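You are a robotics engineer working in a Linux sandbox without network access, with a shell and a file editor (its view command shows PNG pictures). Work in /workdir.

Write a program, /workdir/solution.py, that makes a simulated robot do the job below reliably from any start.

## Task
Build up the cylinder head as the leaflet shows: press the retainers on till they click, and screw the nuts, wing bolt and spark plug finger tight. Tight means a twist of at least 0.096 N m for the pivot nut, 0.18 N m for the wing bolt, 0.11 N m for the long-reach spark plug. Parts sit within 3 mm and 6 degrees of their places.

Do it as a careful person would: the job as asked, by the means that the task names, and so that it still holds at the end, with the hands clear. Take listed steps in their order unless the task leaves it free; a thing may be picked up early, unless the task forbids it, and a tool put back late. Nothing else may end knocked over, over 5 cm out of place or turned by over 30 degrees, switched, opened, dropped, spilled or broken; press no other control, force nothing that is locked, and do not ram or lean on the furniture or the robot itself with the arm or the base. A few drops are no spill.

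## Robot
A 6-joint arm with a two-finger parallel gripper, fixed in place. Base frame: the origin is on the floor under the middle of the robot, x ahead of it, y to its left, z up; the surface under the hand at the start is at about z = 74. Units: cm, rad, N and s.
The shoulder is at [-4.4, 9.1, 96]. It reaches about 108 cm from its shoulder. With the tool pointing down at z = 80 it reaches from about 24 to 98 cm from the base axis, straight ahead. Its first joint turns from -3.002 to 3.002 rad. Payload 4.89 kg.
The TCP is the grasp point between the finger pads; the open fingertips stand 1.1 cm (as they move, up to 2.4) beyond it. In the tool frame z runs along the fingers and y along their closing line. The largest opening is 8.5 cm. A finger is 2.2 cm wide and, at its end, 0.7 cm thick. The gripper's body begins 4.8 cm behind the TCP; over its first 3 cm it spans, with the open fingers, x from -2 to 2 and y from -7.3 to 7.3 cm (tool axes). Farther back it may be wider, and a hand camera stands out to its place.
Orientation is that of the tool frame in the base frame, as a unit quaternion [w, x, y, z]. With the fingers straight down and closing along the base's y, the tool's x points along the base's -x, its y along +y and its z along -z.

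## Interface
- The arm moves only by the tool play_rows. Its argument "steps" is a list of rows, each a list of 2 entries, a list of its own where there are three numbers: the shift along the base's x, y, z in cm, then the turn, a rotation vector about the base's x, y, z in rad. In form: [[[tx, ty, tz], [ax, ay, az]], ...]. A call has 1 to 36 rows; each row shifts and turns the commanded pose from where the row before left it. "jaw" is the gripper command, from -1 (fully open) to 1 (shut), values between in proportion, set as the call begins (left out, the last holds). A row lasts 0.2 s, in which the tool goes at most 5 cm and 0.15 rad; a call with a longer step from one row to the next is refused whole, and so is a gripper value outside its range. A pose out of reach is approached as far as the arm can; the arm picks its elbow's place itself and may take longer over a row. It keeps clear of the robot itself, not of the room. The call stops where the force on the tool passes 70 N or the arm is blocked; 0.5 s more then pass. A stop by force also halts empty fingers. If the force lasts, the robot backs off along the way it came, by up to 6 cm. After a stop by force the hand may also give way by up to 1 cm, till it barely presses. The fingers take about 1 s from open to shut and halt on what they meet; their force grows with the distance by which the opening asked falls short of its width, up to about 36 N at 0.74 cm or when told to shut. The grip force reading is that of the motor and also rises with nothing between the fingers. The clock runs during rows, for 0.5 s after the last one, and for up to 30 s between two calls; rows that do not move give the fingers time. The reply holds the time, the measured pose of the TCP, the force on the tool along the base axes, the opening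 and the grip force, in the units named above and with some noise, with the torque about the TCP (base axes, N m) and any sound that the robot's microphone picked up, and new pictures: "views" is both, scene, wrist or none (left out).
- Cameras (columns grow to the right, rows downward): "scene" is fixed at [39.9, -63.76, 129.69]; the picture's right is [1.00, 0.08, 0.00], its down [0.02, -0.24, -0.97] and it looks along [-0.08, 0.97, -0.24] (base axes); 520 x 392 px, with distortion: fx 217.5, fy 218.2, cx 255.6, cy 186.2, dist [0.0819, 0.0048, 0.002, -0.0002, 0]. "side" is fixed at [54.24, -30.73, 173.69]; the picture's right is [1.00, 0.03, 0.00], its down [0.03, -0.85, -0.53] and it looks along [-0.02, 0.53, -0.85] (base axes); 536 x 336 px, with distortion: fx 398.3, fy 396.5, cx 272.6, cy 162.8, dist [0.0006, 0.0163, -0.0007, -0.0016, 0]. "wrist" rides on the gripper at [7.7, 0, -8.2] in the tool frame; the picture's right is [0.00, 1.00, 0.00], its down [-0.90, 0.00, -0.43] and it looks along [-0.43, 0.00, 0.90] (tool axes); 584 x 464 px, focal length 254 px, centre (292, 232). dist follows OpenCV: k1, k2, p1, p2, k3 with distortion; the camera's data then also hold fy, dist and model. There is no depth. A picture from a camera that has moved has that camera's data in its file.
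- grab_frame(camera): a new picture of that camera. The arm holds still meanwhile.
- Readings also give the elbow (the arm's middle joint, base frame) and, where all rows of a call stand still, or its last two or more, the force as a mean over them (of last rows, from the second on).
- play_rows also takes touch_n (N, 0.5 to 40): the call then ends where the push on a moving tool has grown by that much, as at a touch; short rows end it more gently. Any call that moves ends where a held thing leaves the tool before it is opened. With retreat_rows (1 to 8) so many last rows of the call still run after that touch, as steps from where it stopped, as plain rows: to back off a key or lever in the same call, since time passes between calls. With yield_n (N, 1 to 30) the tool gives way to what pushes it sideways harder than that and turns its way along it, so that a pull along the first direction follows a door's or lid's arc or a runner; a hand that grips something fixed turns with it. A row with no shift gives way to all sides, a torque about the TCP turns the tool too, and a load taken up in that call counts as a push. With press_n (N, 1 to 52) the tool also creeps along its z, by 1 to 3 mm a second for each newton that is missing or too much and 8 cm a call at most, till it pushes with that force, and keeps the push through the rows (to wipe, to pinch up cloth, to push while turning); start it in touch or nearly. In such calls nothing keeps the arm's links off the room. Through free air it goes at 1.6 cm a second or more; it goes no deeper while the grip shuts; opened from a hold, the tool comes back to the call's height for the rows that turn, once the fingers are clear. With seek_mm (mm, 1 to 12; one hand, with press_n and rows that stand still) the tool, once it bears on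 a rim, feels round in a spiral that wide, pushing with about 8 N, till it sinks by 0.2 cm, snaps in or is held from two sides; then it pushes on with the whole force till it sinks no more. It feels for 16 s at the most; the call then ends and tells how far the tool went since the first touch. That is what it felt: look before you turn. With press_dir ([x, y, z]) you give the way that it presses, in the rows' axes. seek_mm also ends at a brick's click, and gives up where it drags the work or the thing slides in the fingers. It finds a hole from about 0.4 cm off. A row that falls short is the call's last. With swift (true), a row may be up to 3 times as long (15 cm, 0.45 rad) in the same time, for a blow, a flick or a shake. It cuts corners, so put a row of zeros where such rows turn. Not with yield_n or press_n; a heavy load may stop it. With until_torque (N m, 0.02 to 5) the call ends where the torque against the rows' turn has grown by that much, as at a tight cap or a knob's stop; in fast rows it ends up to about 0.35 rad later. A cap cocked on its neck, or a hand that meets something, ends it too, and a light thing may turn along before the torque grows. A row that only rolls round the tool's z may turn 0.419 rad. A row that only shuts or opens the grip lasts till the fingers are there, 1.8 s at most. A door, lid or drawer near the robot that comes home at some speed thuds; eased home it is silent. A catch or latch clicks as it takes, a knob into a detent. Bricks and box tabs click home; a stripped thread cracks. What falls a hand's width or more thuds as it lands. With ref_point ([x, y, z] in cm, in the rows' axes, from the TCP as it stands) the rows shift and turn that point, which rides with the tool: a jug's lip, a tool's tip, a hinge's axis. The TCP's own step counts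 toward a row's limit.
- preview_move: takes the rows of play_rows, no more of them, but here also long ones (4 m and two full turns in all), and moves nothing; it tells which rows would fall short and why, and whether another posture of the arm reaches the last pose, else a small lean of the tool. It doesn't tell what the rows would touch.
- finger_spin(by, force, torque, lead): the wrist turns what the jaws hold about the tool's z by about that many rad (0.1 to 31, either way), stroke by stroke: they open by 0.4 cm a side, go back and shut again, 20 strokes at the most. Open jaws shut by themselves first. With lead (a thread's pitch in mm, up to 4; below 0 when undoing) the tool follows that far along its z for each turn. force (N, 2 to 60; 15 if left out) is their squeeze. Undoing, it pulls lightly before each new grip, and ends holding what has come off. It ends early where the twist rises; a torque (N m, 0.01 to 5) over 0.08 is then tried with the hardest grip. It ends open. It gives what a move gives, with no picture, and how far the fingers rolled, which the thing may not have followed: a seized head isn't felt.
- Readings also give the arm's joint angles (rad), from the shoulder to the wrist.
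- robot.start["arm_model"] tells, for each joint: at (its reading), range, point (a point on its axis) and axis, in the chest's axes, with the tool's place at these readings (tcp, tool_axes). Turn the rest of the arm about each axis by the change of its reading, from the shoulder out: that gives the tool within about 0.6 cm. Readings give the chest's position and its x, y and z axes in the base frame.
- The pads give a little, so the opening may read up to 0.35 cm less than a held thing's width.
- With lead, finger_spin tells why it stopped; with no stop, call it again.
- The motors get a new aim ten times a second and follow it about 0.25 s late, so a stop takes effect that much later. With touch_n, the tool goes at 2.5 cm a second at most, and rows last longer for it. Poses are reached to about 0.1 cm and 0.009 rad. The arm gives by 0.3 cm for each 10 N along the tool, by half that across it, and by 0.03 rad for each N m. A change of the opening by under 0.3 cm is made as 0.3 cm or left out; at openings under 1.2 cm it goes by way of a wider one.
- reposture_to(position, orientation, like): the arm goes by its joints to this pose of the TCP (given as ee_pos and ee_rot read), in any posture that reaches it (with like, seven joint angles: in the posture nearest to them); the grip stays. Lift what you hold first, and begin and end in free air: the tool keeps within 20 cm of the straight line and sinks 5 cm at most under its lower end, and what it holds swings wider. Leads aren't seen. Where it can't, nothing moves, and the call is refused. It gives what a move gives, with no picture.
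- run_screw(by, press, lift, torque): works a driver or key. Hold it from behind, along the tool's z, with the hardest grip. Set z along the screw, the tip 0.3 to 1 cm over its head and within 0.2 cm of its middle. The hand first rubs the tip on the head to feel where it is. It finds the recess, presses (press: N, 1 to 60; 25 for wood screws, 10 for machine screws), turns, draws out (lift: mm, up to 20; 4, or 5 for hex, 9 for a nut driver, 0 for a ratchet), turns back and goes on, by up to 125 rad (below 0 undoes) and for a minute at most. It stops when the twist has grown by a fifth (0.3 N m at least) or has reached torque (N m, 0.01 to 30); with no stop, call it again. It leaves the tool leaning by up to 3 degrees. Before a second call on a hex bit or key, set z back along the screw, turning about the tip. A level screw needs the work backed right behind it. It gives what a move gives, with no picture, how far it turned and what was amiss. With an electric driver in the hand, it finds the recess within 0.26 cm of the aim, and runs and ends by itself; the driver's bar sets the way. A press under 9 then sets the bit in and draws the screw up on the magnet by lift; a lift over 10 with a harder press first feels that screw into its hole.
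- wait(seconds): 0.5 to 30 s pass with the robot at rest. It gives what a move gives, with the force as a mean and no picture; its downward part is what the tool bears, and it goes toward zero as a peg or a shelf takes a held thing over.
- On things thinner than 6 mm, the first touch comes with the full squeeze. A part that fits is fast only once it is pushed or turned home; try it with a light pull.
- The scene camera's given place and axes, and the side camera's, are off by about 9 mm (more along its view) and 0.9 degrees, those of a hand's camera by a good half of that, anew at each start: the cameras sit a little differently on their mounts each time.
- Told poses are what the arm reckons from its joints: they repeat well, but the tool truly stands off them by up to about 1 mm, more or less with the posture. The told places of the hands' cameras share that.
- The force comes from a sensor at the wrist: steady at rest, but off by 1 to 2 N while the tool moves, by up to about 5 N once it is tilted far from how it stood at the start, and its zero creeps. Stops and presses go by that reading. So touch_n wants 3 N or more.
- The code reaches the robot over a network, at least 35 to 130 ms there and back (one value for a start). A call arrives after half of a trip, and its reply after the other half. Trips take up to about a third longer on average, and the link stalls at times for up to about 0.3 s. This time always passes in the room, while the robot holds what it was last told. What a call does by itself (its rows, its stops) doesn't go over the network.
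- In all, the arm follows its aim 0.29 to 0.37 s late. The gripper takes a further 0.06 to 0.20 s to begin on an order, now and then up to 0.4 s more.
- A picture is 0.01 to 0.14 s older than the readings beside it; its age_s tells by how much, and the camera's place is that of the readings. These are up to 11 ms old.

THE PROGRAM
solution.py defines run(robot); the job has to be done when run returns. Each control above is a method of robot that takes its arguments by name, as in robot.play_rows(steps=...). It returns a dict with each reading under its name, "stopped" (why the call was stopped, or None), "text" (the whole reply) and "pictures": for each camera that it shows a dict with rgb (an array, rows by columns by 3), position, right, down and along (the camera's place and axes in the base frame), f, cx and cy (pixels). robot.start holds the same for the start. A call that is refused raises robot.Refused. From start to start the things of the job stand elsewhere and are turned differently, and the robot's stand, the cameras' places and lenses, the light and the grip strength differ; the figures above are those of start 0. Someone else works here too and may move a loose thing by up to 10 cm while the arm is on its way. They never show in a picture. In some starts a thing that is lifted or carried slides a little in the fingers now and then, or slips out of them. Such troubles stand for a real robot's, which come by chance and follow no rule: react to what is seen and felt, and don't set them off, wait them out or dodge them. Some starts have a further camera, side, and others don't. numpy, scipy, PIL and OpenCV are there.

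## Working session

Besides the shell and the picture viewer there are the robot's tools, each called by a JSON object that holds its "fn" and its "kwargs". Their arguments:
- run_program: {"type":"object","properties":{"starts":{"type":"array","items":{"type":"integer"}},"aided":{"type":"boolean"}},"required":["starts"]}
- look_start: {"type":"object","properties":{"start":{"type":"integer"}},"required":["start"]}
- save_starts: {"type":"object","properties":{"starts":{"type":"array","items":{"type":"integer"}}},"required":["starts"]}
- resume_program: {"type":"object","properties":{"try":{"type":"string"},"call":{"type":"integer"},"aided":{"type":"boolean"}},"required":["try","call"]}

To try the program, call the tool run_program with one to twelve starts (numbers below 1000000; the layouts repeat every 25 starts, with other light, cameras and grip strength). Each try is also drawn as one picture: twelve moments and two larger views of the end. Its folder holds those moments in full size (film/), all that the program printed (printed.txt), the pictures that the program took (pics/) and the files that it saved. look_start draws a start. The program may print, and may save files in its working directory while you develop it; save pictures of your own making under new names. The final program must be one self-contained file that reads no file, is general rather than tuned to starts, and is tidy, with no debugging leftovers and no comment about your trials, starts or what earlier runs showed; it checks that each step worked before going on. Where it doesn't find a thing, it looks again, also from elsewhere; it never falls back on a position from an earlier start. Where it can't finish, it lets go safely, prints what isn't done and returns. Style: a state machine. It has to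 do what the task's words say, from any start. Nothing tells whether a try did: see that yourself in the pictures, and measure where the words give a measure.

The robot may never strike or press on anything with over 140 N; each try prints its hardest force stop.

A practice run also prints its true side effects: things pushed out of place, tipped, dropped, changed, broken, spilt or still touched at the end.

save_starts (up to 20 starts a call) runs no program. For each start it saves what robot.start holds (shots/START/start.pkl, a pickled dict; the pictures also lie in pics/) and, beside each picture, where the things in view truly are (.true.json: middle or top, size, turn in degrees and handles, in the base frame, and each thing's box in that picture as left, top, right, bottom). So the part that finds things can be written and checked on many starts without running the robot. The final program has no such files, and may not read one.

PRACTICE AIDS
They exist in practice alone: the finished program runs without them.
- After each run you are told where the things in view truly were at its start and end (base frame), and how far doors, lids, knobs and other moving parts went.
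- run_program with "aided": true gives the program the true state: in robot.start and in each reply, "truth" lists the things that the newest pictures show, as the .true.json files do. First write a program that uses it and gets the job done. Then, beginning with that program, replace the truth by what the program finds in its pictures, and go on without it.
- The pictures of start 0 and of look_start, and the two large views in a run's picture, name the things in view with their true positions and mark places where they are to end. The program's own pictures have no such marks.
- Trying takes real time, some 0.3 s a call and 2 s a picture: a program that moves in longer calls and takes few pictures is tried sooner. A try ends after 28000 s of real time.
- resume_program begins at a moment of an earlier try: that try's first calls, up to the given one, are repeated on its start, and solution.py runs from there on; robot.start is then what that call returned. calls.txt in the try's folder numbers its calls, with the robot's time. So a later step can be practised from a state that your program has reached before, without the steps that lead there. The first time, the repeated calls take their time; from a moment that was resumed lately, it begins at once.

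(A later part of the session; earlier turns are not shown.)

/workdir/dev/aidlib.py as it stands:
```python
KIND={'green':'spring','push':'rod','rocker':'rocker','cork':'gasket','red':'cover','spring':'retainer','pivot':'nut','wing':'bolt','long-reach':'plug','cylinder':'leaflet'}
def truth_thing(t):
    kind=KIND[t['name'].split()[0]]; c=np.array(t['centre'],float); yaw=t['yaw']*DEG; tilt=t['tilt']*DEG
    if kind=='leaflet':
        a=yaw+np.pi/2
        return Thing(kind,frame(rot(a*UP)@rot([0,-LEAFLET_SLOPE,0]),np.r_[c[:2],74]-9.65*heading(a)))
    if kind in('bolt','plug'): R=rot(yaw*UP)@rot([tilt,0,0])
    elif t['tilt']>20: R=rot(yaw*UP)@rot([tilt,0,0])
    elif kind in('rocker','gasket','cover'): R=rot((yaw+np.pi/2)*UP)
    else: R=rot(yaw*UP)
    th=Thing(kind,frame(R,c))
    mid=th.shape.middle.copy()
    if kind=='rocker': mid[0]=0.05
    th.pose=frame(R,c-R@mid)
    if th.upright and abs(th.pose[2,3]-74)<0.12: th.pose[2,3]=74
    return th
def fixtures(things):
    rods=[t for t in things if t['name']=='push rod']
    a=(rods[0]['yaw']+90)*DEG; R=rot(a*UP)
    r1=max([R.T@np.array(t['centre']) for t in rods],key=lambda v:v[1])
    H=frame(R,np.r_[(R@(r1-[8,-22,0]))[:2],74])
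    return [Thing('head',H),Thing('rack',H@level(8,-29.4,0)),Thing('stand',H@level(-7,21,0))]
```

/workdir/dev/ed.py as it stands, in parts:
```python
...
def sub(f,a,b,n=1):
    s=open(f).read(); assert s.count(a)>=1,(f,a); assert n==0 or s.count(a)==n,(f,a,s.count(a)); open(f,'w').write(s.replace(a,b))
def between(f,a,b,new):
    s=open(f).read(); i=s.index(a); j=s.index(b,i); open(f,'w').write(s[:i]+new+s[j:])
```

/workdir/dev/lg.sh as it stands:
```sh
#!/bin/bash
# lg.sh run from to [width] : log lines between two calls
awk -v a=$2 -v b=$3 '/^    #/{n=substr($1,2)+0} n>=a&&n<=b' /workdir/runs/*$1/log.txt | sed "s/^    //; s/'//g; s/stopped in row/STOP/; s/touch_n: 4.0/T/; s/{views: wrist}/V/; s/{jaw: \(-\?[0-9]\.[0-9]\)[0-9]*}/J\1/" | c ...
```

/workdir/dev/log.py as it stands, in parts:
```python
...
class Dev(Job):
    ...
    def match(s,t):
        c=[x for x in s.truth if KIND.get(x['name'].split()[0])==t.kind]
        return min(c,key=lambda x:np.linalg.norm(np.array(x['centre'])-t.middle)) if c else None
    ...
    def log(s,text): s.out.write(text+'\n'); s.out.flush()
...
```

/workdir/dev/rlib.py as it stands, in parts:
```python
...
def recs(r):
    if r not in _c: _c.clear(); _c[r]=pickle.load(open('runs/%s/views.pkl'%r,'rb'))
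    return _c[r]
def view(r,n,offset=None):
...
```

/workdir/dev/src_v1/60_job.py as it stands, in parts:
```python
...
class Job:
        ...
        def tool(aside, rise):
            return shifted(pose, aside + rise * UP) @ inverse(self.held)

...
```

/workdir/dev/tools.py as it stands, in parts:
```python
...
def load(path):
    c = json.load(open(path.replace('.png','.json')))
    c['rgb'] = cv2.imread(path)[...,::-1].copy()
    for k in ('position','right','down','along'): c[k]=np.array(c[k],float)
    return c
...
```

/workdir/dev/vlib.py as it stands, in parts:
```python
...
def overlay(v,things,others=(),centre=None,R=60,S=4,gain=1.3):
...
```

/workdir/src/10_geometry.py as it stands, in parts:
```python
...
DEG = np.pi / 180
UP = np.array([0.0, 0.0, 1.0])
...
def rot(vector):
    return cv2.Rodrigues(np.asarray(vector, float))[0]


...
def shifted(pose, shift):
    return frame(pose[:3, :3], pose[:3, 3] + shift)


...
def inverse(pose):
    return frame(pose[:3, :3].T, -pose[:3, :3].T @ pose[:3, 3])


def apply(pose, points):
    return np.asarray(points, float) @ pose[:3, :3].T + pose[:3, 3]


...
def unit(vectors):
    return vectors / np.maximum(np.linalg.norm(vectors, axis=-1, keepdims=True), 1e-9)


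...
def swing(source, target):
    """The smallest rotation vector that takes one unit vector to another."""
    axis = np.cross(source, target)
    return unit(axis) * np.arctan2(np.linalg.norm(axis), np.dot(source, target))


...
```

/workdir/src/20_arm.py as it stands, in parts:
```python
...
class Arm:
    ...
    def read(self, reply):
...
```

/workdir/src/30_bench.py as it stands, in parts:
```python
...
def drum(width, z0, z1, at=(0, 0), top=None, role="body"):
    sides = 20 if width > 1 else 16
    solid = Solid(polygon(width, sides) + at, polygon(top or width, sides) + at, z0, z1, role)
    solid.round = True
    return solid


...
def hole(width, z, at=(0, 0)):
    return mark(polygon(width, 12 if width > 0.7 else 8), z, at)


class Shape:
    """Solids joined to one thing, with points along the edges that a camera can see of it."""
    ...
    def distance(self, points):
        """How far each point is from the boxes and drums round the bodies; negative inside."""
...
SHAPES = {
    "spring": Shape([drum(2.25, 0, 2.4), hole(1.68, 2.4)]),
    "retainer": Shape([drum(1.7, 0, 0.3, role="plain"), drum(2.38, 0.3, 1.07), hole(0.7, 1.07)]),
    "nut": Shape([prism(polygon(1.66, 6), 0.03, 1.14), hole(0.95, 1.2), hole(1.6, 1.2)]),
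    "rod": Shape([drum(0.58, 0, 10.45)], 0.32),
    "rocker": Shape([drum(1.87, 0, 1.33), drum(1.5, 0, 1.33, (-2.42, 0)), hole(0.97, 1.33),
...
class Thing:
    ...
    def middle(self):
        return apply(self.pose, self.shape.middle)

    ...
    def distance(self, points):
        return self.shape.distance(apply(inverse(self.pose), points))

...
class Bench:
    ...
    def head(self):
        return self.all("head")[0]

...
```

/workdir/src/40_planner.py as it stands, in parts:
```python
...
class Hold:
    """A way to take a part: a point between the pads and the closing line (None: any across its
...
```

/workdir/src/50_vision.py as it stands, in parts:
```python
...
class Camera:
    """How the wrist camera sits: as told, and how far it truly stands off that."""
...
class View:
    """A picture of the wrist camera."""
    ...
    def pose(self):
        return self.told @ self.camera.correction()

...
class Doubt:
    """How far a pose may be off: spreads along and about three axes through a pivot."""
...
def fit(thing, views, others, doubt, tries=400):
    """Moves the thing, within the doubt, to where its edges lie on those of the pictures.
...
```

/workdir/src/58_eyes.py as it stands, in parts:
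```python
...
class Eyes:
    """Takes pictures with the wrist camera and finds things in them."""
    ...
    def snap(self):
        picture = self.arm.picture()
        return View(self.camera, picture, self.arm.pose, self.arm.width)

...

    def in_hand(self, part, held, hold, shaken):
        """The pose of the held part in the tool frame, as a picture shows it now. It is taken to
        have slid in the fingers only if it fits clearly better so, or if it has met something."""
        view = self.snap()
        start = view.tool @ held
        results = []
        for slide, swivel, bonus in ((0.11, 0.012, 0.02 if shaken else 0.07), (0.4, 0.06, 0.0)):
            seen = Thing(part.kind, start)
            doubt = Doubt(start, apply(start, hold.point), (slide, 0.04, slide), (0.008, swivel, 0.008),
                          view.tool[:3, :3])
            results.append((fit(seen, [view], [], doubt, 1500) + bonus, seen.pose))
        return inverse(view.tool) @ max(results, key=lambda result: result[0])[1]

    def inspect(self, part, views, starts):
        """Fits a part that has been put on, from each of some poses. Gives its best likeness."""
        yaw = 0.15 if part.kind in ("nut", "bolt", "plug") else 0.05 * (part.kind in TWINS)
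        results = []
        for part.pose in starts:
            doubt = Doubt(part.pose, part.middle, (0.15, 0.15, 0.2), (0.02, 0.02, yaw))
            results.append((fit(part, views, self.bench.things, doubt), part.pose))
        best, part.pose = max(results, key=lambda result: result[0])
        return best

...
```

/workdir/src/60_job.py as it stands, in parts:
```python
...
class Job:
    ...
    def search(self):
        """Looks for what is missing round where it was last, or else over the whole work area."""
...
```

```bash
cd /workdir; cat > dev/probes.py <<'E'
import sys,re,glob
# probes.py run kind : positions at each touch of the long insertions
for r,kind in zip(sys.argv[1::2],sys.argv[2::2]):
    L=open(glob.glob('runs/*'+r)[0]+'/log.txt').read().split('\n'); cur=None
    for l in L:
        if l.startswith('HAND '+kind): cur=[]; head=l
        elif l.startswith('INS ') and cur is not None:
            if len(cur)>1: print(r,head[:150]); print('   ',' '.join(cur)); print('   ',l)
            cur=None
        elif cur is not None and 'stopped' in l:
            m=re.search(r'#(\d+).*p\((.*?)\) w(\S+) f\((.*?)\)',l); p=[float(x) for x in m[2].split(',')]
            if not cur: p0=p; cur.append('#%s(%.2f,%.2f,%.2f)'%(m[1],*p))
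            else: cur.append('(%.2f,%.2f,%.2f)'%(p[0]-p0[0],p[1]-p0[1],p[2]-p0[2]))
E
python dev/probes.py 033_start316 retainer 033_start320 retainer 033_start315 retainer 033_start320 plug; grep TABLE runs/033*/log.txt | cut -c15-130; dev/lg.sh 033_start316 113 122 130
```

```text
033_start316 HAND retainer change(0.04,-0.00,0.08) rot(0.00,0.09,0.00) prior-err (-0.06,-0.05,-0.01) tilt 0/1 err (-0.03,-0.06,0.08) tilt 0/1
    #116(53.87,43.08,89.57) (-0.22,-0.10,0.66) (0.08,0.05,0.47) (-0.05,0.07,0.55) (0.06,-0.08,0.54) (-0.39,-0.22,0.67) (0.22,0.12,0.68) (-0.33,0.00,0.66) (0.13,0.01,0.51) (0.09,0.17,0.62) (-0.13,-0.21,0.68) (-0.51,-0.29,0.66) (0.44,0.24,0.67)
    INS retainer seat calls 52 d(0.44,0.28,2.19)
033_start316 HAND retainer change(-0.09,-0.00,0.15) rot(-0.00,0.84,0.00) prior-err (0.02,-0.03,0.09) tilt 0/0 err (-0.08,-0.03,0.24) tilt 1/0
    #170(53.73,43.03,90.13) (-0.22,-0.11,0.10) (0.15,0.06,-1.23)
    INS retainer seat calls 12 d(0.17,0.09,-0.14)
033_start316 HAND retainer change(-0.19,0.00,0.19) rot(0.00,0.72,-0.00) prior-err (0.10,-0.02,0.04) tilt 0/0 err (-0.10,-0.02,0.23) tilt 1/0
    #209(50.01,46.66,90.13) (-0.25,-0.11,0.08) (0.07,0.04,-1.23)
    INS retainer seat calls 12 d(0.14,0.07,-0.10)
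033_start320 HAND retainer change(-0.04,-0.00,0.01) rot(0.00,0.07,0.00) prior-err (0.05,-0.04,0.17) tilt 0/0 err (0.01,-0.05,0.18) tilt 0/0
    #116(63.51,2.39,89.92) (-0.19,0.00,0.26) (0.10,-0.02,0.08) (0.02,0.05,-0.25) (-0.04,-0.14,0.16) (-0.36,0.04,0.24) (0.29,-0.12,0.24) (-0.19,0.22,0.25) (0.09,-0.14,0.18) (0.17,0.09,0.17) (-0.25,-0.11,0.24) (-0.47,0.13,0.22) (0.46,-0.17,0.22)
    INS retainer seat calls 53 d(0.45,-0.15,2.22)
033_start320 HAND retainer change(-0.12,-0.02,0.14) rot(0.00,0.61,0.00) prior-err (0.05,-0.04,0.16) tilt 0/0 err (-0.07,-0.05,0.30) tilt 1/0
    #171(63.41,2.44,89.99) (-0.16,0.07,0.15) (0.07,-0.07,-1.19)
    INS retainer seat calls 12 d(0.15,-0.05,-0.15)
033_start315 HAND retainer change(-0.04,-0.00,0.02) rot(0.00,0.07,-0.00) prior-err (0.07,-0.01,0.02) tilt 0/1 err (0.03,-0.01,0.03) tilt 0/1
    #116(63.51,-12.59,89.99) (-0.04,0.06,-0.01) (0.08,-0.08,0.10) (0.05,0.06,-1.12)
    INS retainer seat calls 16 d(0.03,0.06,0.08)
033_start320 HAND plug change(-0.13,-0.02,0.07) rot(0.08,1.00,-0.09) prior-err (0.08,0.03,0.00) tilt 0/0 err (-0.09,0.02,0.13) tilt 1/0
    #816(59.30,-4.95,88.81) (-0.14,-0.08,0.06) (0.14,0.10,0.02) (-0.08,0.13,0.00) (0.04,-0.02,-0.04) (-0.38,-0.19,0.23) (0.28,0.18,0.19) (-0.30,0.09,0.21) (0.25,-0.09,0.18) (0.04,0.18,0.06) (-0.09,-0.14,0.05) (-0.42,-0.23,0.22) (0.37,0.25,0.20)
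    INS plug seat calls 53 d(0.38,0.18,2.28)
302/log.txt:TABLE 73.73 -> 74.04 head (60.95,-4.99,73.97) yaw 0.02 cam (0.30,-0.50,-0.58,0.04,-0.08,-0.38)
306/log.txt:TABLE 74.43 -> 74.01 head (53.71,46.66,73.97) yaw 44.96 cam (-0.48,-0.34,0.31,0.07,0.11,0.47)
307/log.txt:TABLE 74.21 -> 74.04 head (53.69,53.79,73.99) yaw 45.01 cam (-0.07,-0.23,0.08,-0.49,-0.51,-0.21)
311/log.txt:TABLE 74.19 -> 74.09 head (60.99,-9.88,74.03) yaw 0.06 cam (0.33,-0.48,-0.12,-0.05,0.20,0.49)
312/log.txt:TABLE 75.04 -> 74.02 head (53.71,46.70,73.95) yaw 45.00 cam (-0.07,-0.30,0.98,-0.42,-0.04,-0.55)
315/log.txt:TABLE 74.82 -> 74.03 head (60.94,-10.01,73.97) yaw 0.04 cam (0.43,-0.13,0.82,-0.27,0.07,0.12)
316/log.txt:TABLE 73.88 -> 74.02 head (50.13,43.06,73.97) yaw 44.93 cam (-0.17,0.01,-0.15,0.41,-0.13,-0.02)
317/log.txt:TABLE 73.77 -> 74.07 head (50.13,50.24,73.98) yaw 45.06 cam (-0.29,-0.06,-0.35,0.30,-0.45,-0.11)
318/log.txt:TABLE 74.55 -> 74.06 head (53.75,46.67,73.98) yaw 44.94 cam (-0.07,0.23,0.66,-0.58,-0.24,0.34)
319/log.txt:TABLE 75.19 -> 74.00 head (60.81,39.56,73.97) yaw 44.94 cam (0.92,-0.36,1.14,0.17,-0.52,0.15)
320/log.txt:TABLE 74.28 -> 73.98 head (60.92,4.96,73.91) yaw -0.03 cam (-0.13,0.30,0.48,0.46,0.12,0.03)
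321/log.txt:TABLE 74.63 -> 74.00 head (50.27,43.04,73.97) yaw 44.92 cam (-0.09,-0.56,0.42,0.07,0.00,-0.48)
#113 t319 n1 V p(53.78,43.07,94.22) w2.35 f(-0.14,0.16,-0.20) tq0.02 r0.00  
HAND retainer change(0.04,-0.00,0.08) rot(0.00,0.09,0.00) prior-err (-0.06,-0.05,-0.01) tilt 0/1 err (-0.03,-0.06,0.08) tilt 0/1
#114 t321 n9 {T} p(53.78,43.08,90.94) w2.35 f(-0.50,0.20,0.10) tq0.01 r0.00  
#115 t323 n3 {T} p(53.88,43.09,90.48) w2.35 f(-0.70,-0.10,0.10) tq0.02 r0.01  
#116 t325 n19 {T} p(53.87,43.08,89.57) w2.35 f(0.00,0.50,-0.30) tq0.01 r0.00 STOP 10: the force on the tool chan 
#117 t327 n4  p(53.82,43.05,90.53) w2.35 f(-0.90,-0.10,-0.70) tq0.00 r0.00  
#118 t328 n1 {T} p(53.74,42.96,90.32) w2.35 f(-0.50,0.20,-0.10) tq0.01 r0.01  
#119 t329 n3 {T} p(53.65,42.98,90.23) w2.35 f(-0.80,0.00,0.30) tq0.01 r0.01 STOP 3: the force on the tool chang 
#120 t331 n4  p(53.66,42.99,91.10) w2.35 f(-0.20,0.30,-0.50) tq-0.01 r0.00  
#121 t332 n1 {T} p(53.97,43.11,91.00) w2.35 f(-0.80,0.20,0.00) tq0.01 r-0.00  
#122 t333 n3 {T} p(53.99,43.18,90.48) w2.35 f(-0.40,0.20,0.20) tq0.01 r0.01  
```

```bash
cd /workdir; cat > /tmp/t.py <<'E'
import re,glob,numpy as np
np.set_printoptions(precision=2,suppress=True)
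D={}
for f in sorted(glob.glob('runs/03[23]*/log.txt')):
    n=0
    for l in open(f):
        m=re.match(r'    #(\d+)',l)
        if m: n=int(m[1])
        m=re.match(r'HAND (\w+) change\((.*?)\) rot\((.*?)\) prior-err \((.*?)\) tilt (\d+)/(\d+) err \((.*?)\) tilt (\d+)',l)
        if m:
            v=lambda s:np.array([float(x) for x in s.split(',')])
            pe,e=v(m[4]),v(m[7])
            if '033' in f: D.setdefault(m[1],[]).append(np.r_[pe,e])
            if np.linalg.norm(pe)>.33 or abs(int(m[5])-int(m[6]))>2: print(f[5:17],n,m[1],'prior',pe,'tilt',m[5],m[6],'fit',e,m[8])
for k,a in D.items():
    a=np.array(a); a=a[np.linalg.norm(a[:,:3],axis=1)<.33]
    print(k,len(a),'prior',a[:,:3].mean(0),a[:,:3].std(0),'fit',a[:,3:].mean(0),a[:,3:].std(0))
E
python /tmp/t.py
```

```text
032_start200 63 gasket prior [-0.07  0.04 -0.4 ] tilt 0 3 fit [ 0.12  0.03 -0.47] 0
032_start200 139 bolt prior [-0.31  0.04 -1.13] tilt 0 5 fit [-0.29  0.03 -1.11] 0
032_start208 122 bolt prior [-0.01  0.01 -0.42] tilt 0 1 fit [ 0.09 -0.06 -0.38] 0
032_start208 171 bolt prior [ 0.3  -0.05 -0.95] tilt 0 1 fit [ 0.29 -0.07 -0.95] 0
032_start208 218 bolt prior [ 0.08  0.01 -1.06] tilt 0 0 fit [ 0.24  0.   -1.02] 1
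032_start210 379 plug prior [-0.04  0.02 -0.09] tilt 0 3 fit [-0.05  0.   -0.05] 0
032_start213 140 bolt prior [ 0.04 -0.03 -0.46] tilt 0 1 fit [ 0.17 -0.02 -0.42] 1
032_start213 187 bolt prior [ 0.08 -0.02 -0.7 ] tilt 0 1 fit [ 0.41 -0.04 -0.65] 3
032_start213 233 bolt prior [ 0.28 -0.03 -0.69] tilt 0 1 fit [ 0.62 -0.02 -0.62] 2
032_start213 286 bolt prior [ 0.44  0.02 -0.63] tilt 0 1 fit [ 0.62 -0.02 -0.63] 2
032_start213 339 bolt prior [ 0.33 -0.02 -0.54] tilt 0 2 fit [ 0.36 -0.04 -0.53] 0
032_start213 383 bolt prior [ 0.15 -0.05 -0.53] tilt 0 4 fit [ 0.24 -0.04 -0.51] 0
032_start213 425 bolt prior [ 0.13 -0.11 -0.49] tilt 0 5 fit [ 0.31 -0.09 -0.51] 2
032_start213 470 bolt prior [ 0.33  0.   -0.5 ] tilt 0 1 fit [ 0.24 -0.02 -0.46] 1
032_start214 200 bolt prior [-0.08  0.01 -0.33] tilt 0 1 fit [ 0.01  0.02 -0.29] 0
032_start224 100 cover prior [ 0.09  0.03 -0.39] tilt 0 1 fit [ 0.11  0.05 -0.08] 0
032_start224 196 bolt prior [ 0.13  0.05 -0.64] tilt 0 0 fit [ 0.46  0.03 -0.6 ] 3
032_start224 249 bolt prior [-0.08 -0.03 -1.22] tilt 0 4 fit [-0.01 -0.01 -1.2 ] 0
033_start306 398 nut prior [ 0.2  -0.01  0.49] tilt 0 0 fit [ 0.   -0.    0.09] 0
033_start315 300 nut prior [ 0.09  0.04 -0.65] tilt 0 2 fit [ 0.32  0.02 -0.27] 1
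033_start317 248 rod prior [-0.26  0.03 -0.19] tilt 0 4 fit [-0.    0.04 -0.36] 4
033_start317 326 rod prior [ 0.26  0.08 -0.27] tilt 0 5 fit [ 0.05  0.08 -0.24] 1
033_start320 266 rod prior [ 0.05 -0.04 -0.98] tilt 0 1 fit [ 0.06 -0.04 -0.98] 0
033_start320 311 rod prior [-0.04 -0.1  -1.02] tilt 0 2 fit [ 0.25 -0.07 -1.04] 3
033_start320 353 rod prior [-0.11 -0.04 -0.95] tilt 0 3 fit [ 0.34 -0.03 -0.82] 2
spring 25 prior [ 0.04 -0.    0.01] [0.05 0.05 0.05] fit [ 0.   -0.    0.06] [0.05 0.06 0.05]
retainer 28 prior [0.02 0.   0.02] [0.04 0.05 0.06] fit [-0.04  0.    0.08] [0.07 0.06 0.09]
rod 22 prior [ 0.05 -0.    0.08] [0.08 0.06 0.08] fit [ 0.06 -0.   -0.01] [0.15 0.06 0.18]
rocker 27 prior [-0.03  0.01  0.04] [0.09 0.05 0.05] fit [-0.01  0.01  0.05] [0.06 0.06 0.05]
nut 22 prior [0.03 0.   0.02] [0.04 0.05 0.07] fit [0.02 0.   0.01] [0.04 0.06 0.06]
gasket 10 prior [ 0.02  0.01 -0.  ] [0.06 0.03 0.06] fit [ 0.05  0.02 -0.02] [0.05 0.04 0.05]
cover 10 prior [ 0.06 -0.01  0.05] [0.06 0.05 0.05] fit [ 0.04 -0.01  0.12] [0.05 0.07 0.04]
bolt 13 prior [ 0.08 -0.02  0.01] [0.1  0.06 0.06] fit [ 0.09 -0.02  0.06] [0.1  0.05 0.09]
plug 12 prior [ 0.01  0.03 -0.05] [0.05 0.05 0.05] fit [-0.01  0.03  0.01] [0.06 0.05 0.06]
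```

```bash
cd /workdir; cat > /tmp/t.py <<'E'
exec(open('dev/rlib.py').read())
def hands(r,kind): return [x['n'] for x in recs(r) if x['state']=='put' and [t for t in x['things'] if t[3] and t[0]==kind]]
ims=[]
for r,kind,k in (('033_start320','rod',0),('033_start317','rod',0),('033_start302','rod',0),('033_start302','rod',1),('033_start307','retainer',1)):
    n=hands(r,kind)[k]; v=view(r,n); 
    for T in ([v.part],[]):
        if kind=='rod': im=overlay(v,T,[],v.part.middle+1.9*UP,75,3,1.4)[:,150:300]
        else: im=overlay(v,T,[],v.part.middle,32,7,2.0)[:450,75:375]
        ims.append(im)
cv2.imwrite('/tmp/a.png',np.hstack([i[:450] for i in ims])[...,::-1])
E
python /tmp/t.py
```

```text
(no output)
```

View /tmp/a.png

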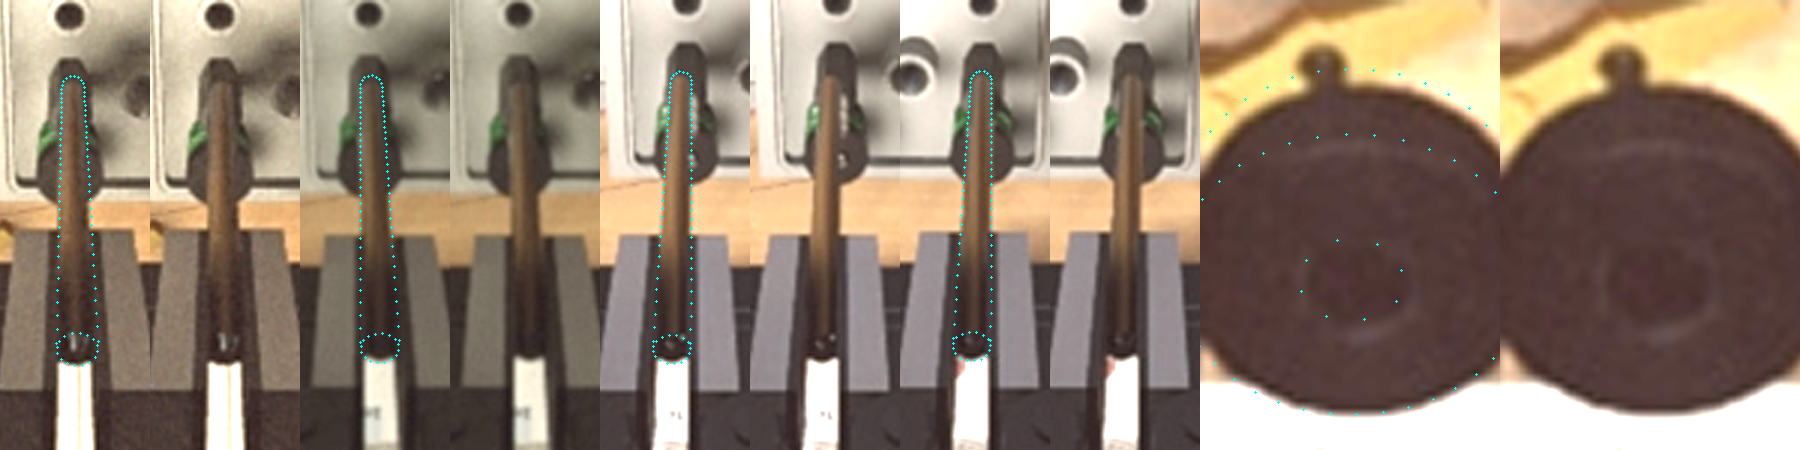

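```bash
cd /workdir; cat > dev/hands.py <<'E'
exec(open('dev/rlib.py').read())
# cache of all in-hand pictures
out=[]
for d in sorted(glob.glob('runs/03[3-9]_start*')):
    r=d[5:]
    if not os.path.exists(d+'/views.pkl'): continue
    for x in recs(r):
        if x['state']=='put' and x['held'] is not None:
            v=view(r,x['n']); p=v.part
            c=[t for t in v.truth if KIND.get(t['name'].split()[0])==p.kind]
            t=min(c,key=lambda t:np.linalg.norm(np.array(t['centre'])-p.middle)) if c else None
            out.append(dict(r=r,n=x['n'],kind=p.kind,pic=x['pic'],pose=x['pose'],width=x['width'],mount=v.camera.mount,offset=v.camera.offset,held=v.held,truth=t))
pickle.dump(out,open('/tmp/hands.pkl','wb')); print(len(out))
E
python dev/hands.py; cat > dev/hlib.py <<'E'
exec(open('dev/rlib.py').read())
HH=pickle.load(open('/tmp/hands.pkl','rb'))
def hview(h):
    cam=Camera(); cam.mounts=[h['mount']]*50; cam.offset=h['offset']; p=dict(h['pic']); p['rgb']=cv2.imdecode(p['rgb'],1)
    return View(cam,p,h['pose'],h['width'])
def herr(h,pose,tool):
    m=SHAPES[h['kind']].middle.copy()
    if h['kind']=='rocker': m[0]=.05
    return (apply(pose,m)-h['truth']['centre'])@tool[:3,:3]
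E
cat > /tmp/t.py <<'E'
exec(open('dev/hlib.py').read())
def test(kind,shapes):
    V=[(h,hview(h)) for h in HH if h['kind']==kind and h['truth']]
    V=[(h,v) for h,v in V if np.linalg.norm(herr(h,v.tool@h['held'],v.tool))<.25][:16]
    for name,sh in shapes.items():
        R=[]
        for h,v in V:
            s=v.tool@h['held']; t=Thing(kind,s,sh)
            l=fit(t,[v],[],Doubt(s,t.middle,(.2,.06,.2),(.008,.008,.008),v.tool[:3,:3]))
            R.append(np.r_[l,(t.pose[:3,3]-s[:3,3])@v.tool[:3,:3]])
        print(kind,name,np.mean(R,0),np.std(R,0))
test('retainer',{(d,a,b):Shape([drum(1.7,0,.3,role='plain'),drum(d,a,b),hole(.7,1.07)]) for d,a,b in ((2.38,.3,1.07),(2.3,.3,1.07),(2.3,.36,1.03),(2.34,.4,1.0),(2.26,.36,1.03))})
test('rod',{(d,a,b):Shape([drum(d,a,b)],.32) for d,a,b in ((.58,0,10.45),(.52,0,10.45),(.55,.1,10.35),(.62,.1,10.35))})
test('spring',{(d,b):Shape([drum(d,0,b),hole(1.68,b)]) for d,b in ((2.25,2.4),(2.2,2.35),(2.3,2.35))})
test('nut',{0:SHAPES['nut']}); test('plug',{0:SHAPES['plug']}); test('bolt',{0:SHAPES['bolt']}); test('cover',{0:SHAPES['cover']}); test('rocker',{0:SHAPES['rocker']})
E
python /tmp/t.py
```

```text
175
retainer (2.38, 0.3, 1.07) [ 0.5  -0.09  0.    0.1 ] [0.04 0.03 0.02 0.03]
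retainer (2.3, 0.3, 1.07) [ 0.55 -0.01  0.01 -0.01] [0.04 0.04 0.02 0.03]
retainer (2.3, 0.36, 1.03) [ 0.54  0.06  0.01 -0.09] [0.04 0.03 0.02 0.03]
retainer (2.34, 0.4, 1.0) [ 0.54  0.05  0.   -0.08] [0.04 0.03 0.02 0.03]
retainer (2.26, 0.36, 1.03) [ 0.55  0.06  0.01 -0.11] [0.04 0.03 0.01 0.03]
rod (0.58, 0, 10.45) [ 0.43 -0.05  0.   -0.02] [0.06 0.06 0.03 0.06]
rod (0.52, 0, 10.45) [ 0.47 -0.05  0.01 -0.03] [0.06 0.05 0.02 0.07]
rod (0.55, 0.1, 10.35) [ 0.47 -0.07  0.   -0.05] [0.07 0.02 0.03 0.02]
rod (0.62, 0.1, 10.35) [ 0.45 -0.07 -0.   -0.02] [0.06 0.03 0.03 0.02]
spring (2.25, 2.4) [ 0.51 -0.09  0.01  0.11] [0.04 0.03 0.02 0.03]
spring (2.2, 2.35) [ 0.52 -0.    0.01 -0.03] [0.03 0.03 0.02 0.03]
spring (2.3, 2.35) [ 0.51 -0.11  0.01  0.11] [0.06 0.02 0.02 0.03]
nut 0 [ 0.35 -0.01  0.01 -0.01] [0.04 0.03 0.02 0.04]
plug 0 [ 0.52 -0.03  0.01  0.09] [0.05 0.05 0.03 0.03]
bolt 0 [0.55 0.02 0.01 0.04] [0.07 0.05 0.03 0.04]
cover 0 [ 0.76 -0.02  0.    0.08] [0.04 0.02 0.02 0.02]
rocker 0 [ 0.56  0.02  0.01 -0.01] [0.11 0.06 0.02 0.05]
```

```bash
cd /workdir; cat > /tmp/e.py <<'E'
exec(open('dev/ed.py').read())
P='src/40_planner.py'; J='src/60_job.py'; Y='src/58_eyes.py'; B='src/30_bench.py'
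sub(B,'drum(2.25, 0, 2.4), hole(1.68, 2.4)','drum(2.21, 0, 2.37), hole(1.68, 2.37)')
sub(B,'drum(2.38, 0.3, 1.07)','drum(2.31, 0.3, 1.07)')
sub(B,'drum(0.58, 0, 10.45)','drum(0.55, 0, 10.45)')
between(Y,'    def in_hand(','    def inspect(','''    def in_hand(self, part, held, hold, shaken):
        """The pose of the held part in the tool frame, as a picture shows it now. It is taken to
        have slid or swivelled in the fingers only if it fits clearly better so."""
        view = self.snap()
        start, axes = view.tool @ held, view.tool[:3, :3]
        point = apply(start, hold.point)
        doubts = [(0.0, Doubt(start, point, (0.07, 0.04, 0.07), (0.006, 0.008, 0.006), axes))]
        for way in {tuple(np.round(way, 1)) for way in (axes[:, 2], -UP)}:
            way = unit(np.array(way))
            doubts += [(0.06, Doubt(shifted(start, slide * way), point + slide * way, (0.08, 0.04, 0.2),
                                    (0.008, 0.02, 0.008), rot(swing(axes[:, 2], way)) @ axes))
                       for slide in (-0.5, 0.4, 0.9)]
        if shaken or part.kind != "rod":
            doubts.append((0.1, Doubt(start, point, (0.3, 0.04, 0.3), (0.008, 0.08, 0.008), axes)))
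        seen, results = Thing(part.kind, start), []
        for handicap, doubt in doubts:
            results.append((fit(seen, [view], [], doubt, 800) - handicap, seen.pose))
        return inverse(view.tool) @ max(results, key=lambda result: result[0])[1]

''')
E
python /tmp/e.py; cat > /tmp/t.py <<'E'
exec(open('dev/hlib.py').read())
E_=Eyes(None,None); R={}
PT={'spring':1.8,'retainer':.7,'nut':.7,'rod':9.7,'rocker':.8,'gasket':.15,'cover':7.5,'bolt':9.15,'plug':6.2}
for h in HH[int(sys.argv[1])::2]:
    if not h['truth']: continue
    v=hview(h); E_.snap=lambda:v; k=h['kind']
    e0=herr(h,v.tool@h['held'],v.tool); hold=Hold((apply(inverse(h['held']),(0,0,2.2))[0] if k=='gasket' else 0,0,PT[k]),None,1)
    for s in (0,.5,1.0):
        held=shifted(h['held'],(0,0,-s))
        new=E_.in_hand(Thing(k,np.eye(4)),held,hold,False); e=herr(h,v.tool@new,v.tool)
        if np.linalg.norm(e0)>.33:
            if s==0: print('real',h['r'],h['n'],k,e0,e)
        else: R.setdefault((k,s),[]).append(e)
for k in sorted(R):
    a=np.array(R[k]); print(k,len(a),a.mean(0),a.std(0),'bad',(np.linalg.norm(a,axis=1)>.3).sum())
E
python /tmp/t.py 0 > /tmp/o0 & python /tmp/t.py 1 > /tmp/o1; wait; paste /tmp/o0 /tmp/o1 | tr -s ' ' | cut -c1-170
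```

```text
real 033_start320 266 rod [ 0.09 -0.06 -0.98] [ 0.1 -0.05 -0.97]	real 033_start306 398 nut [ 0.2 -0.02 0.47] [ 0.06 -0.01 0.07]
real 033_start320 353 rod [-0.08 -0.06 -0.97] [-0.02 -0.05 -0.42]	real 033_start315 300 nut [ 0.09 0.01 -0.61] [ 0.06 -0.02 0.1 ]
('bolt', 0) 8 [0.08 0. 0.03] [0.12 0.06 0.09] bad 0	real 033_start317 326 rod [ 0.28 0.03 -0.25] [ 0.22 0.03 -0.58]
('bolt', 0.5) 8 [0.02 0. 0.06] [0.08 0.06 0.24] bad 1	real 033_start320 311 rod [-0.02 -0.12 -1. ] [-0.01 -0.12 -0.99]
('bolt', 1.0) 8 [0.08 0. 0.02] [0.12 0.06 0.05] bad 0	('bolt', 0) 5 [ 0.13 -0.04 0.07] [0.07 0.06 0.06] bad 0
('cover', 0) 2 [-0.04 -0.09 0.17] [0. 0. 0.02] bad 0	('bolt', 0.5) 5 [ 0.07 -0.04 0.13] [0.05 0.07 0.07] bad 0
('cover', 0.5) 2 [-0.05 -0.1 0.2 ] [0. 0. 0.02] bad 0	('bolt', 1.0) 5 [ 0.16 -0.04 0.02] [0.07 0.07 0.04] bad 0
('cover', 1.0) 2 [-0.04 -0.1 0.18] [0. 0. 0.02] bad 0	('cover', 0) 8 [0.04 0.01 0.09] [0.08 0.07 0.03] bad 0
('gasket', 0) 8 [ 0.05 0.02 -0.02] [0.06 0.04 0.04] bad 0	('cover', 0.5) 8 [0.03 0.01 0.12] [0.08 0.07 0.03] bad 0
('gasket', 0.5) 8 [0.04 0.02 0. ] [0.06 0.04 0.05] bad 0	('cover', 1.0) 8 [0.04 0.01 0.11] [0.08 0.07 0.03] bad 0
('gasket', 1.0) 8 [ 0.05 0.02 -0.03] [0.06 0.04 0.05] bad 0	('gasket', 0) 2 [ 0.03 0.08 -0.01] [0.02 0.02 0.02] bad 0
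('nut', 0) 11 [ 0.02 -0. 0.02] [0.05 0.07 0.08] bad 0	('gasket', 0.5) 2 [ 0.06 0.13 -0.17] [0.03 0.01 0.01] bad 0
('nut', 0.5) 11 [-0.01 -0. 0.07] [0.04 0.06 0.09] bad 0	('gasket', 1.0) 2 [ 0.04 0.09 -0.05] [0.02 0.02 0.01] bad 0
('nut', 1.0) 11 [ 0.07 -0. -0.05] [0.04 0.06 0.07] bad 0	('nut', 0) 11 [0.05 0. 0.01] [0.05 0.07 0.06] bad 0
('plug', 0) 6 [ 0.04 0.01 -0.02] [0.03 0.02 0.04] bad 0	('nut', 0.5) 11 [0.02 0. 0.06] [0.04 0.07 0.07] bad 0
('plug', 0.5) 6 [ 0.02 0.02 -0. ] [0.05 0.02 0.11] bad 0	('nut', 1.0) 11 [ 0.08 0. -0.06] [0.06 0.07 0.08] bad 0
('plug', 1.0) 6 [ 0.04 0.02 -0.03] [0.03 0.02 0.09] bad 0	('plug', 0) 6 [ 0.02 0.07 -0.04] [0.06 0.03 0.05] bad 0
('retainer', 0) 14 [0.04 0.01 0.01] [0.03 0.07 0.06] bad 0	('plug', 0.5) 6 [-0.04 0.07 0.07] [0.05 0.03 0.04] bad 0
('retainer', 0.5) 14 [-0.01 0.01 0.08] [0.05 0.07 0.06] bad 0	('plug', 1.0) 6 [ 0. 0.07 -0.01] [0.06 0.04 0.05] bad 0
('retainer', 1.0) 14 [ 0.04 0.01 -0. ] [0.05 0.07 0.06] bad 0	('retainer', 0) 14 [ 0.01 -0.01 0.02] [0.04 0.08 0.05] bad 0
('rocker', 0) 14 [-0.01 0.02 0.06] [0.08 0.06 0.06] bad 1	('retainer', 0.5) 14 [-0.03 -0.01 0.09] [0.04 0.08 0.05] bad 0
('rocker', 0.5) 14 [-0.01 0.02 0.09] [0.09 0.06 0.09] bad 1	('retainer', 1.0) 14 [ 0.03 -0.01 -0. ] [0.04 0.08 0.05] bad 0
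('rocker', 1.0) 14 [0.03 0.02 0.01] [0.11 0.06 0.08] bad 1	('rocker', 0) 13 [-0.03 0.02 0.07] [0.07 0.07 0.07] bad 0
('rod', 0) 11 [ 0.07 0.01 -0.11] [0.06 0.07 0.3 ] bad 4	('rocker', 0.5) 13 [-0.02 0.02 0.06] [0.08 0.07 0.16] bad 2
('rod', 0.5) 11 [ 0.07 0. -0.38] [0.05 0.07 0.15] bad 10	('rocker', 1.0) 13 [-0.01 0.02 -0.03] [0.07 0.07 0.25] bad 1
('rod', 1.0) 11 [ 0.09 0. -0.41] [0.06 0.07 0.24] bad 9	('rod', 0) 11 [ 0.03 -0.01 -0.03] [0.11 0.07 0.25] bad 3
('spring', 0) 12 [ 0.03 -0.01 0.02] [0.05 0.06 0.05] bad 0	('rod', 0.5) 11 [ 0.05 -0.01 -0.4 ] [0.1 0.07 0.06] bad 10
('spring', 0.5) 12 [-0.01 -0.01 0.08] [0.05 0.06 0.05] bad 0	('rod', 1.0) 11 [ 0.07 -0.01 -0.37] [0.1 0.07 0.3 ] bad 8
('spring', 1.0) 12 [ 0.04 -0.01 -0. ] [0.06 0.06 0.05] bad 0	('spring', 0) 13 [0.01 0.01 0.06] [0.06 0.05 0.09] bad 1
	('spring', 0.5) 13 [-0.02 0.01 0.11] [0.05 0.05 0.07] bad 1
	('spring', 1.0) 13 [0.04 0.01 0. ] [0.05 0.05 0.05] bad 0
```

```bash
cd /workdir; for r in 302 306 307 311 312 315 316 317; do awk '/^INS nut seat/{f=1;c=0;printf "%s | ", p; next} /^    #/{match($0,/p\([^)]*\) w[0-9.]* f\([^)]*\)/); p=substr($0,RSTART,RLENGTH); sub(/p\([^,]*,[^,]*,/,"z",p); sub(/f\([^,]*,[^,]*,/,"f",p); gsub(/\)/,"",p); if(f){c++; if(c==1||c==7||c==8||c==11||c==13) printf "%s | ",p; if(c==13){f=0;print ""}}}' runs/033_start$r/log.txt; done; dev/lg.sh 033_start311 355 380 110 | grep -v "^[A-Z=]" | tail -22
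```

```text
z92.51 w1.68 f-0.10 | z92.51 w1.68 f-0.08 | z92.46 w1.68 f-3.40 | z92.56 w2.79 f-1.10 | z91.79 w1.68 f0.07 | z91.70 w1.68 f0.30 | 
z92.47 w1.68 f0.10 | z92.47 w1.68 f-0.03 | z92.41 w1.68 f-2.50 | z92.41 w2.79 f-0.20 | z91.75 w1.68 f0.08 | z91.65 w1.68 f-2.90 | 
z92.32 w1.68 f-0.10 | z92.32 w1.68 f-0.15 | z92.27 w1.68 f-3.30 | z92.27 w2.80 f-0.53 | z91.73 w1.68 f-0.47 | z91.62 w1.68 f-3.20 | 
z92.01 w1.68 f0.30 | z92.01 w1.68 f-0.40 | z91.96 w1.68 f-3.80 | z91.96 w2.80 f-0.74 | z91.73 w1.68 f-0.60 | z91.64 w1.68 f-0.70 | 
z92.47 w1.67 f-0.50 | z92.47 w1.67 f-0.48 | z92.43 w1.67 f-3.10 | z92.43 w2.81 f-0.26 | z91.82 w1.67 f-0.26 | z91.73 w1.67 f-0.30 | 
z92.26 w1.67 f0.10 | z92.50 w1.67 f-0.62 | z92.48 w1.67 f1.60 | z92.39 w2.81 f0.42 | z91.84 w0.76 f-0.30 | z91.85 w0.76 f0.10 | 
z92.54 w1.68 f0.20 | z92.54 w1.68 f-0.03 | z92.49 w1.68 f-3.50 | z92.49 w2.80 f0.08 | z91.83 w1.68 f0.37 | z91.74 w1.68 f0.00 | 
z92.53 w1.68 f-0.10 | z92.53 w1.68 f0.03 | z92.45 w1.68 f-4.40 | z92.45 w2.80 f-0.49 | z91.82 w1.68 f-0.07 | z91.69 w1.68 f-0.10 | 
z92.44 w1.68 f0.30 | z92.44 w1.68 f0.41 | z92.37 w1.68 f-1.70 | z92.38 w2.80 f-0.07 | z91.72 w1.68 f0.35 | z91.60 w1.68 f0.00 | 
z92.52 w1.68 f0.70 | z92.52 w1.68 f0.44 | z92.47 w1.68 f-2.70 | z92.52 w2.80 f-0.94 | z91.74 w1.68 f0.34 | z91.65 w1.68 f-0.10 | 
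z93.08 w1.68 f-3.60 | z93.24 w1.68 f-0.04 | z93.25 w1.68 f0.20 | z93.25 w2.79 f0.33 | z91.80 w1.68 f0.34 | z91.72 w1.68 f0.50 | 
z92.39 w1.68 f0.70 | z92.39 w1.68 f0.46 | z92.34 w1.68 f-2.40 | z92.37 w2.79 f-0.29 | z91.83 w1.68 f0.55 | z91.71 w1.68 f-1.40 | 
z92.48 w1.67 f0.20 | z92.48 w1.67 f0.16 | z92.40 w1.67 f-3.40 | z92.40 w2.79 f-0.07 | z91.76 w1.67 f0.25 | z91.67 w1.67 f-2.20 | 
z92.44 w1.67 f0.20 | z92.44 w1.67 f0.00 | z92.38 w1.67 f-3.20 | z92.38 w2.79 f0.13 | z91.77 w1.67 f0.15 | z91.64 w1.67 f0.00 | 
z92.56 w1.67 f0.60 | z92.56 w1.67 f0.79 | z92.50 w1.67 f-2.70 | z92.50 w2.81 f-0.09 | z91.79 w1.67 f0.67 | z91.70 w1.67 f-2.10 | 
z92.54 w1.67 f0.60 | z92.54 w1.67 f0.54 | z92.50 w1.67 f-2.60 | z92.50 w2.81 f0.20 | z91.86 w1.67 f0.31 | z91.75 w1.67 f1.30 | 
#359 t917 n1 J1.0 p(60.88,-7.26,92.53) w1.68 f(0.69,-0.12,-0.04) tq0.03 r-0.11  
#360 t918 n1  p(60.88,-7.26,92.53) w1.68 f(0.66,-0.10,-0.03) tq0.02 r-0.11  
#361 t921 n10 {until_torque: 0.06} p(61.16,-7.27,92.45) w1.68 f(11.30,0.70,-4.40) tq0.03 r2.69  
#362 t922 n1 J0.3 p(61.16,-7.27,92.45) w2.80 f(0.74,0.06,-0.49) tq0.02 r2.70  
#363 t926 n14  p(60.86,-7.24,92.54) w2.80 f(0.70,-0.20,-0.50) tq0.00 r-2.54  
#364 t927 n1  p(60.99,-7.33,91.82) w2.80 f(0.20,-0.10,-0.10) tq0.01 r-2.54  
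#365 t928 n1 J1.0 p(61.02,-7.31,91.82) w1.68 f(1.56,0.64,-0.07) tq0.00 r-2.54  
#366 t930 n1  p(61.02,-7.31,91.82) w1.68 f(2.30,1.21,0.03) tq0.00 r-2.54  
#367 t936 n18 {until_torque: 0.06} p(61.03,-7.28,91.69) w1.68 f(0.40,-0.20,-0.10) tq0.04 r2.69  
#368 t937 n1 J0.3 p(61.02,-7.30,91.82) w2.80 f(0.49,-0.22,-0.78) tq-0.01 r2.70  
#369 t941 n14  p(60.97,-7.30,91.82) w2.80 f(1.20,-0.10,0.00) tq0.01 r-2.54  
#370 t942 n1  p(60.98,-7.31,91.82) w2.80 f(1.00,0.20,-0.30) tq0.01 r-2.54  
#371 t943 n1 J1.0 p(61.00,-7.29,91.83) w1.68 f(1.46,0.48,0.04) tq-0.01 r-2.54  
#372 t944 n1  p(61.00,-7.29,91.83) w1.68 f(2.06,0.86,0.14) tq0.01 r-2.54  
#373 t952 n18 {until_torque: 0.06} p(61.01,-7.29,91.71) w1.68 f(0.80,0.50,-2.90) tq0.01 r2.70  
#374 t954 n1 J0.3 p(61.00,-7.29,91.83) w2.80 f(0.92,-0.02,-1.32) tq0.00 r2.70  
#375 t958 n14  p(61.00,-7.28,91.83) w2.80 f(0.70,0.40,0.10) tq0.01 r-2.54  
#376 t959 n1  p(61.01,-7.27,91.84) w2.80 f(0.80,-0.20,-0.30) tq0.01 r-2.54  
#377 t961 n1 J1.0 p(61.01,-7.27,91.84) w1.68 f(0.56,0.00,-0.37) tq0.02 r-2.54  
#378 t962 n1  p(61.01,-7.27,91.84) w1.68 f(0.53,-0.10,-0.30) tq0.02 r-2.54  
#379 t966 n18 {until_torque: 0.06} p(61.02,-7.28,91.72) w1.68 f(-0.30,0.10,-0.60) tq0.03 r2.69  
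#380 t967 n1 J0.3 p(61.01,-7.32,91.82) w2.80 f(0.50,0.00,-0.86) tq0.02 r2.69  
```

```bash
cd /workdir; cat > /tmp/t.py <<'E'
exec(open('dev/rlib.py').read())
r='033_start307'; n=[x['n'] for x in recs(r) if x['state']=='look'][-1]; v=view(r,n)
print(v.part.pose, v.part.roll/DEG,[ (t.kind,float(t.distance(v.part.middle[None])[0].round(1))) for t in v.things if t.distance(v.part.middle[None])[0]<8])
a=overlay(v,v.things,v.things,None,0,1,1.2); b=overlay(v,[v.part],v.things,v.part.middle,38,6,1.2); c=overlay(v,[],v.things,v.part.middle,38,6,1.2)
cv2.imwrite('/tmp/a.png',np.hstack([a[:460],b[:460],c[:460]])[...,::-1])
E
python /tmp/t.py; grep -E "(CONF|STOCK).*gasket" runs/033_start307/log.txt | cut -c1-400 | grep -o "gasket [^;]*"
```

```text
[[-0.09 -0.11  0.99 40.56]
 [ 0.47  0.87  0.14 61.49]
 [-0.88  0.48 -0.03 75.08]
 [ 0.    0.    0.    1.  ]] 28.57757784745872 [('gasket', 1.4), ('cover', 5.7), ('head', 6.5), ('stand', 2.9), ('nut', -0.6)]
gasket 0.88 (33.70,63.94,75.77)
```

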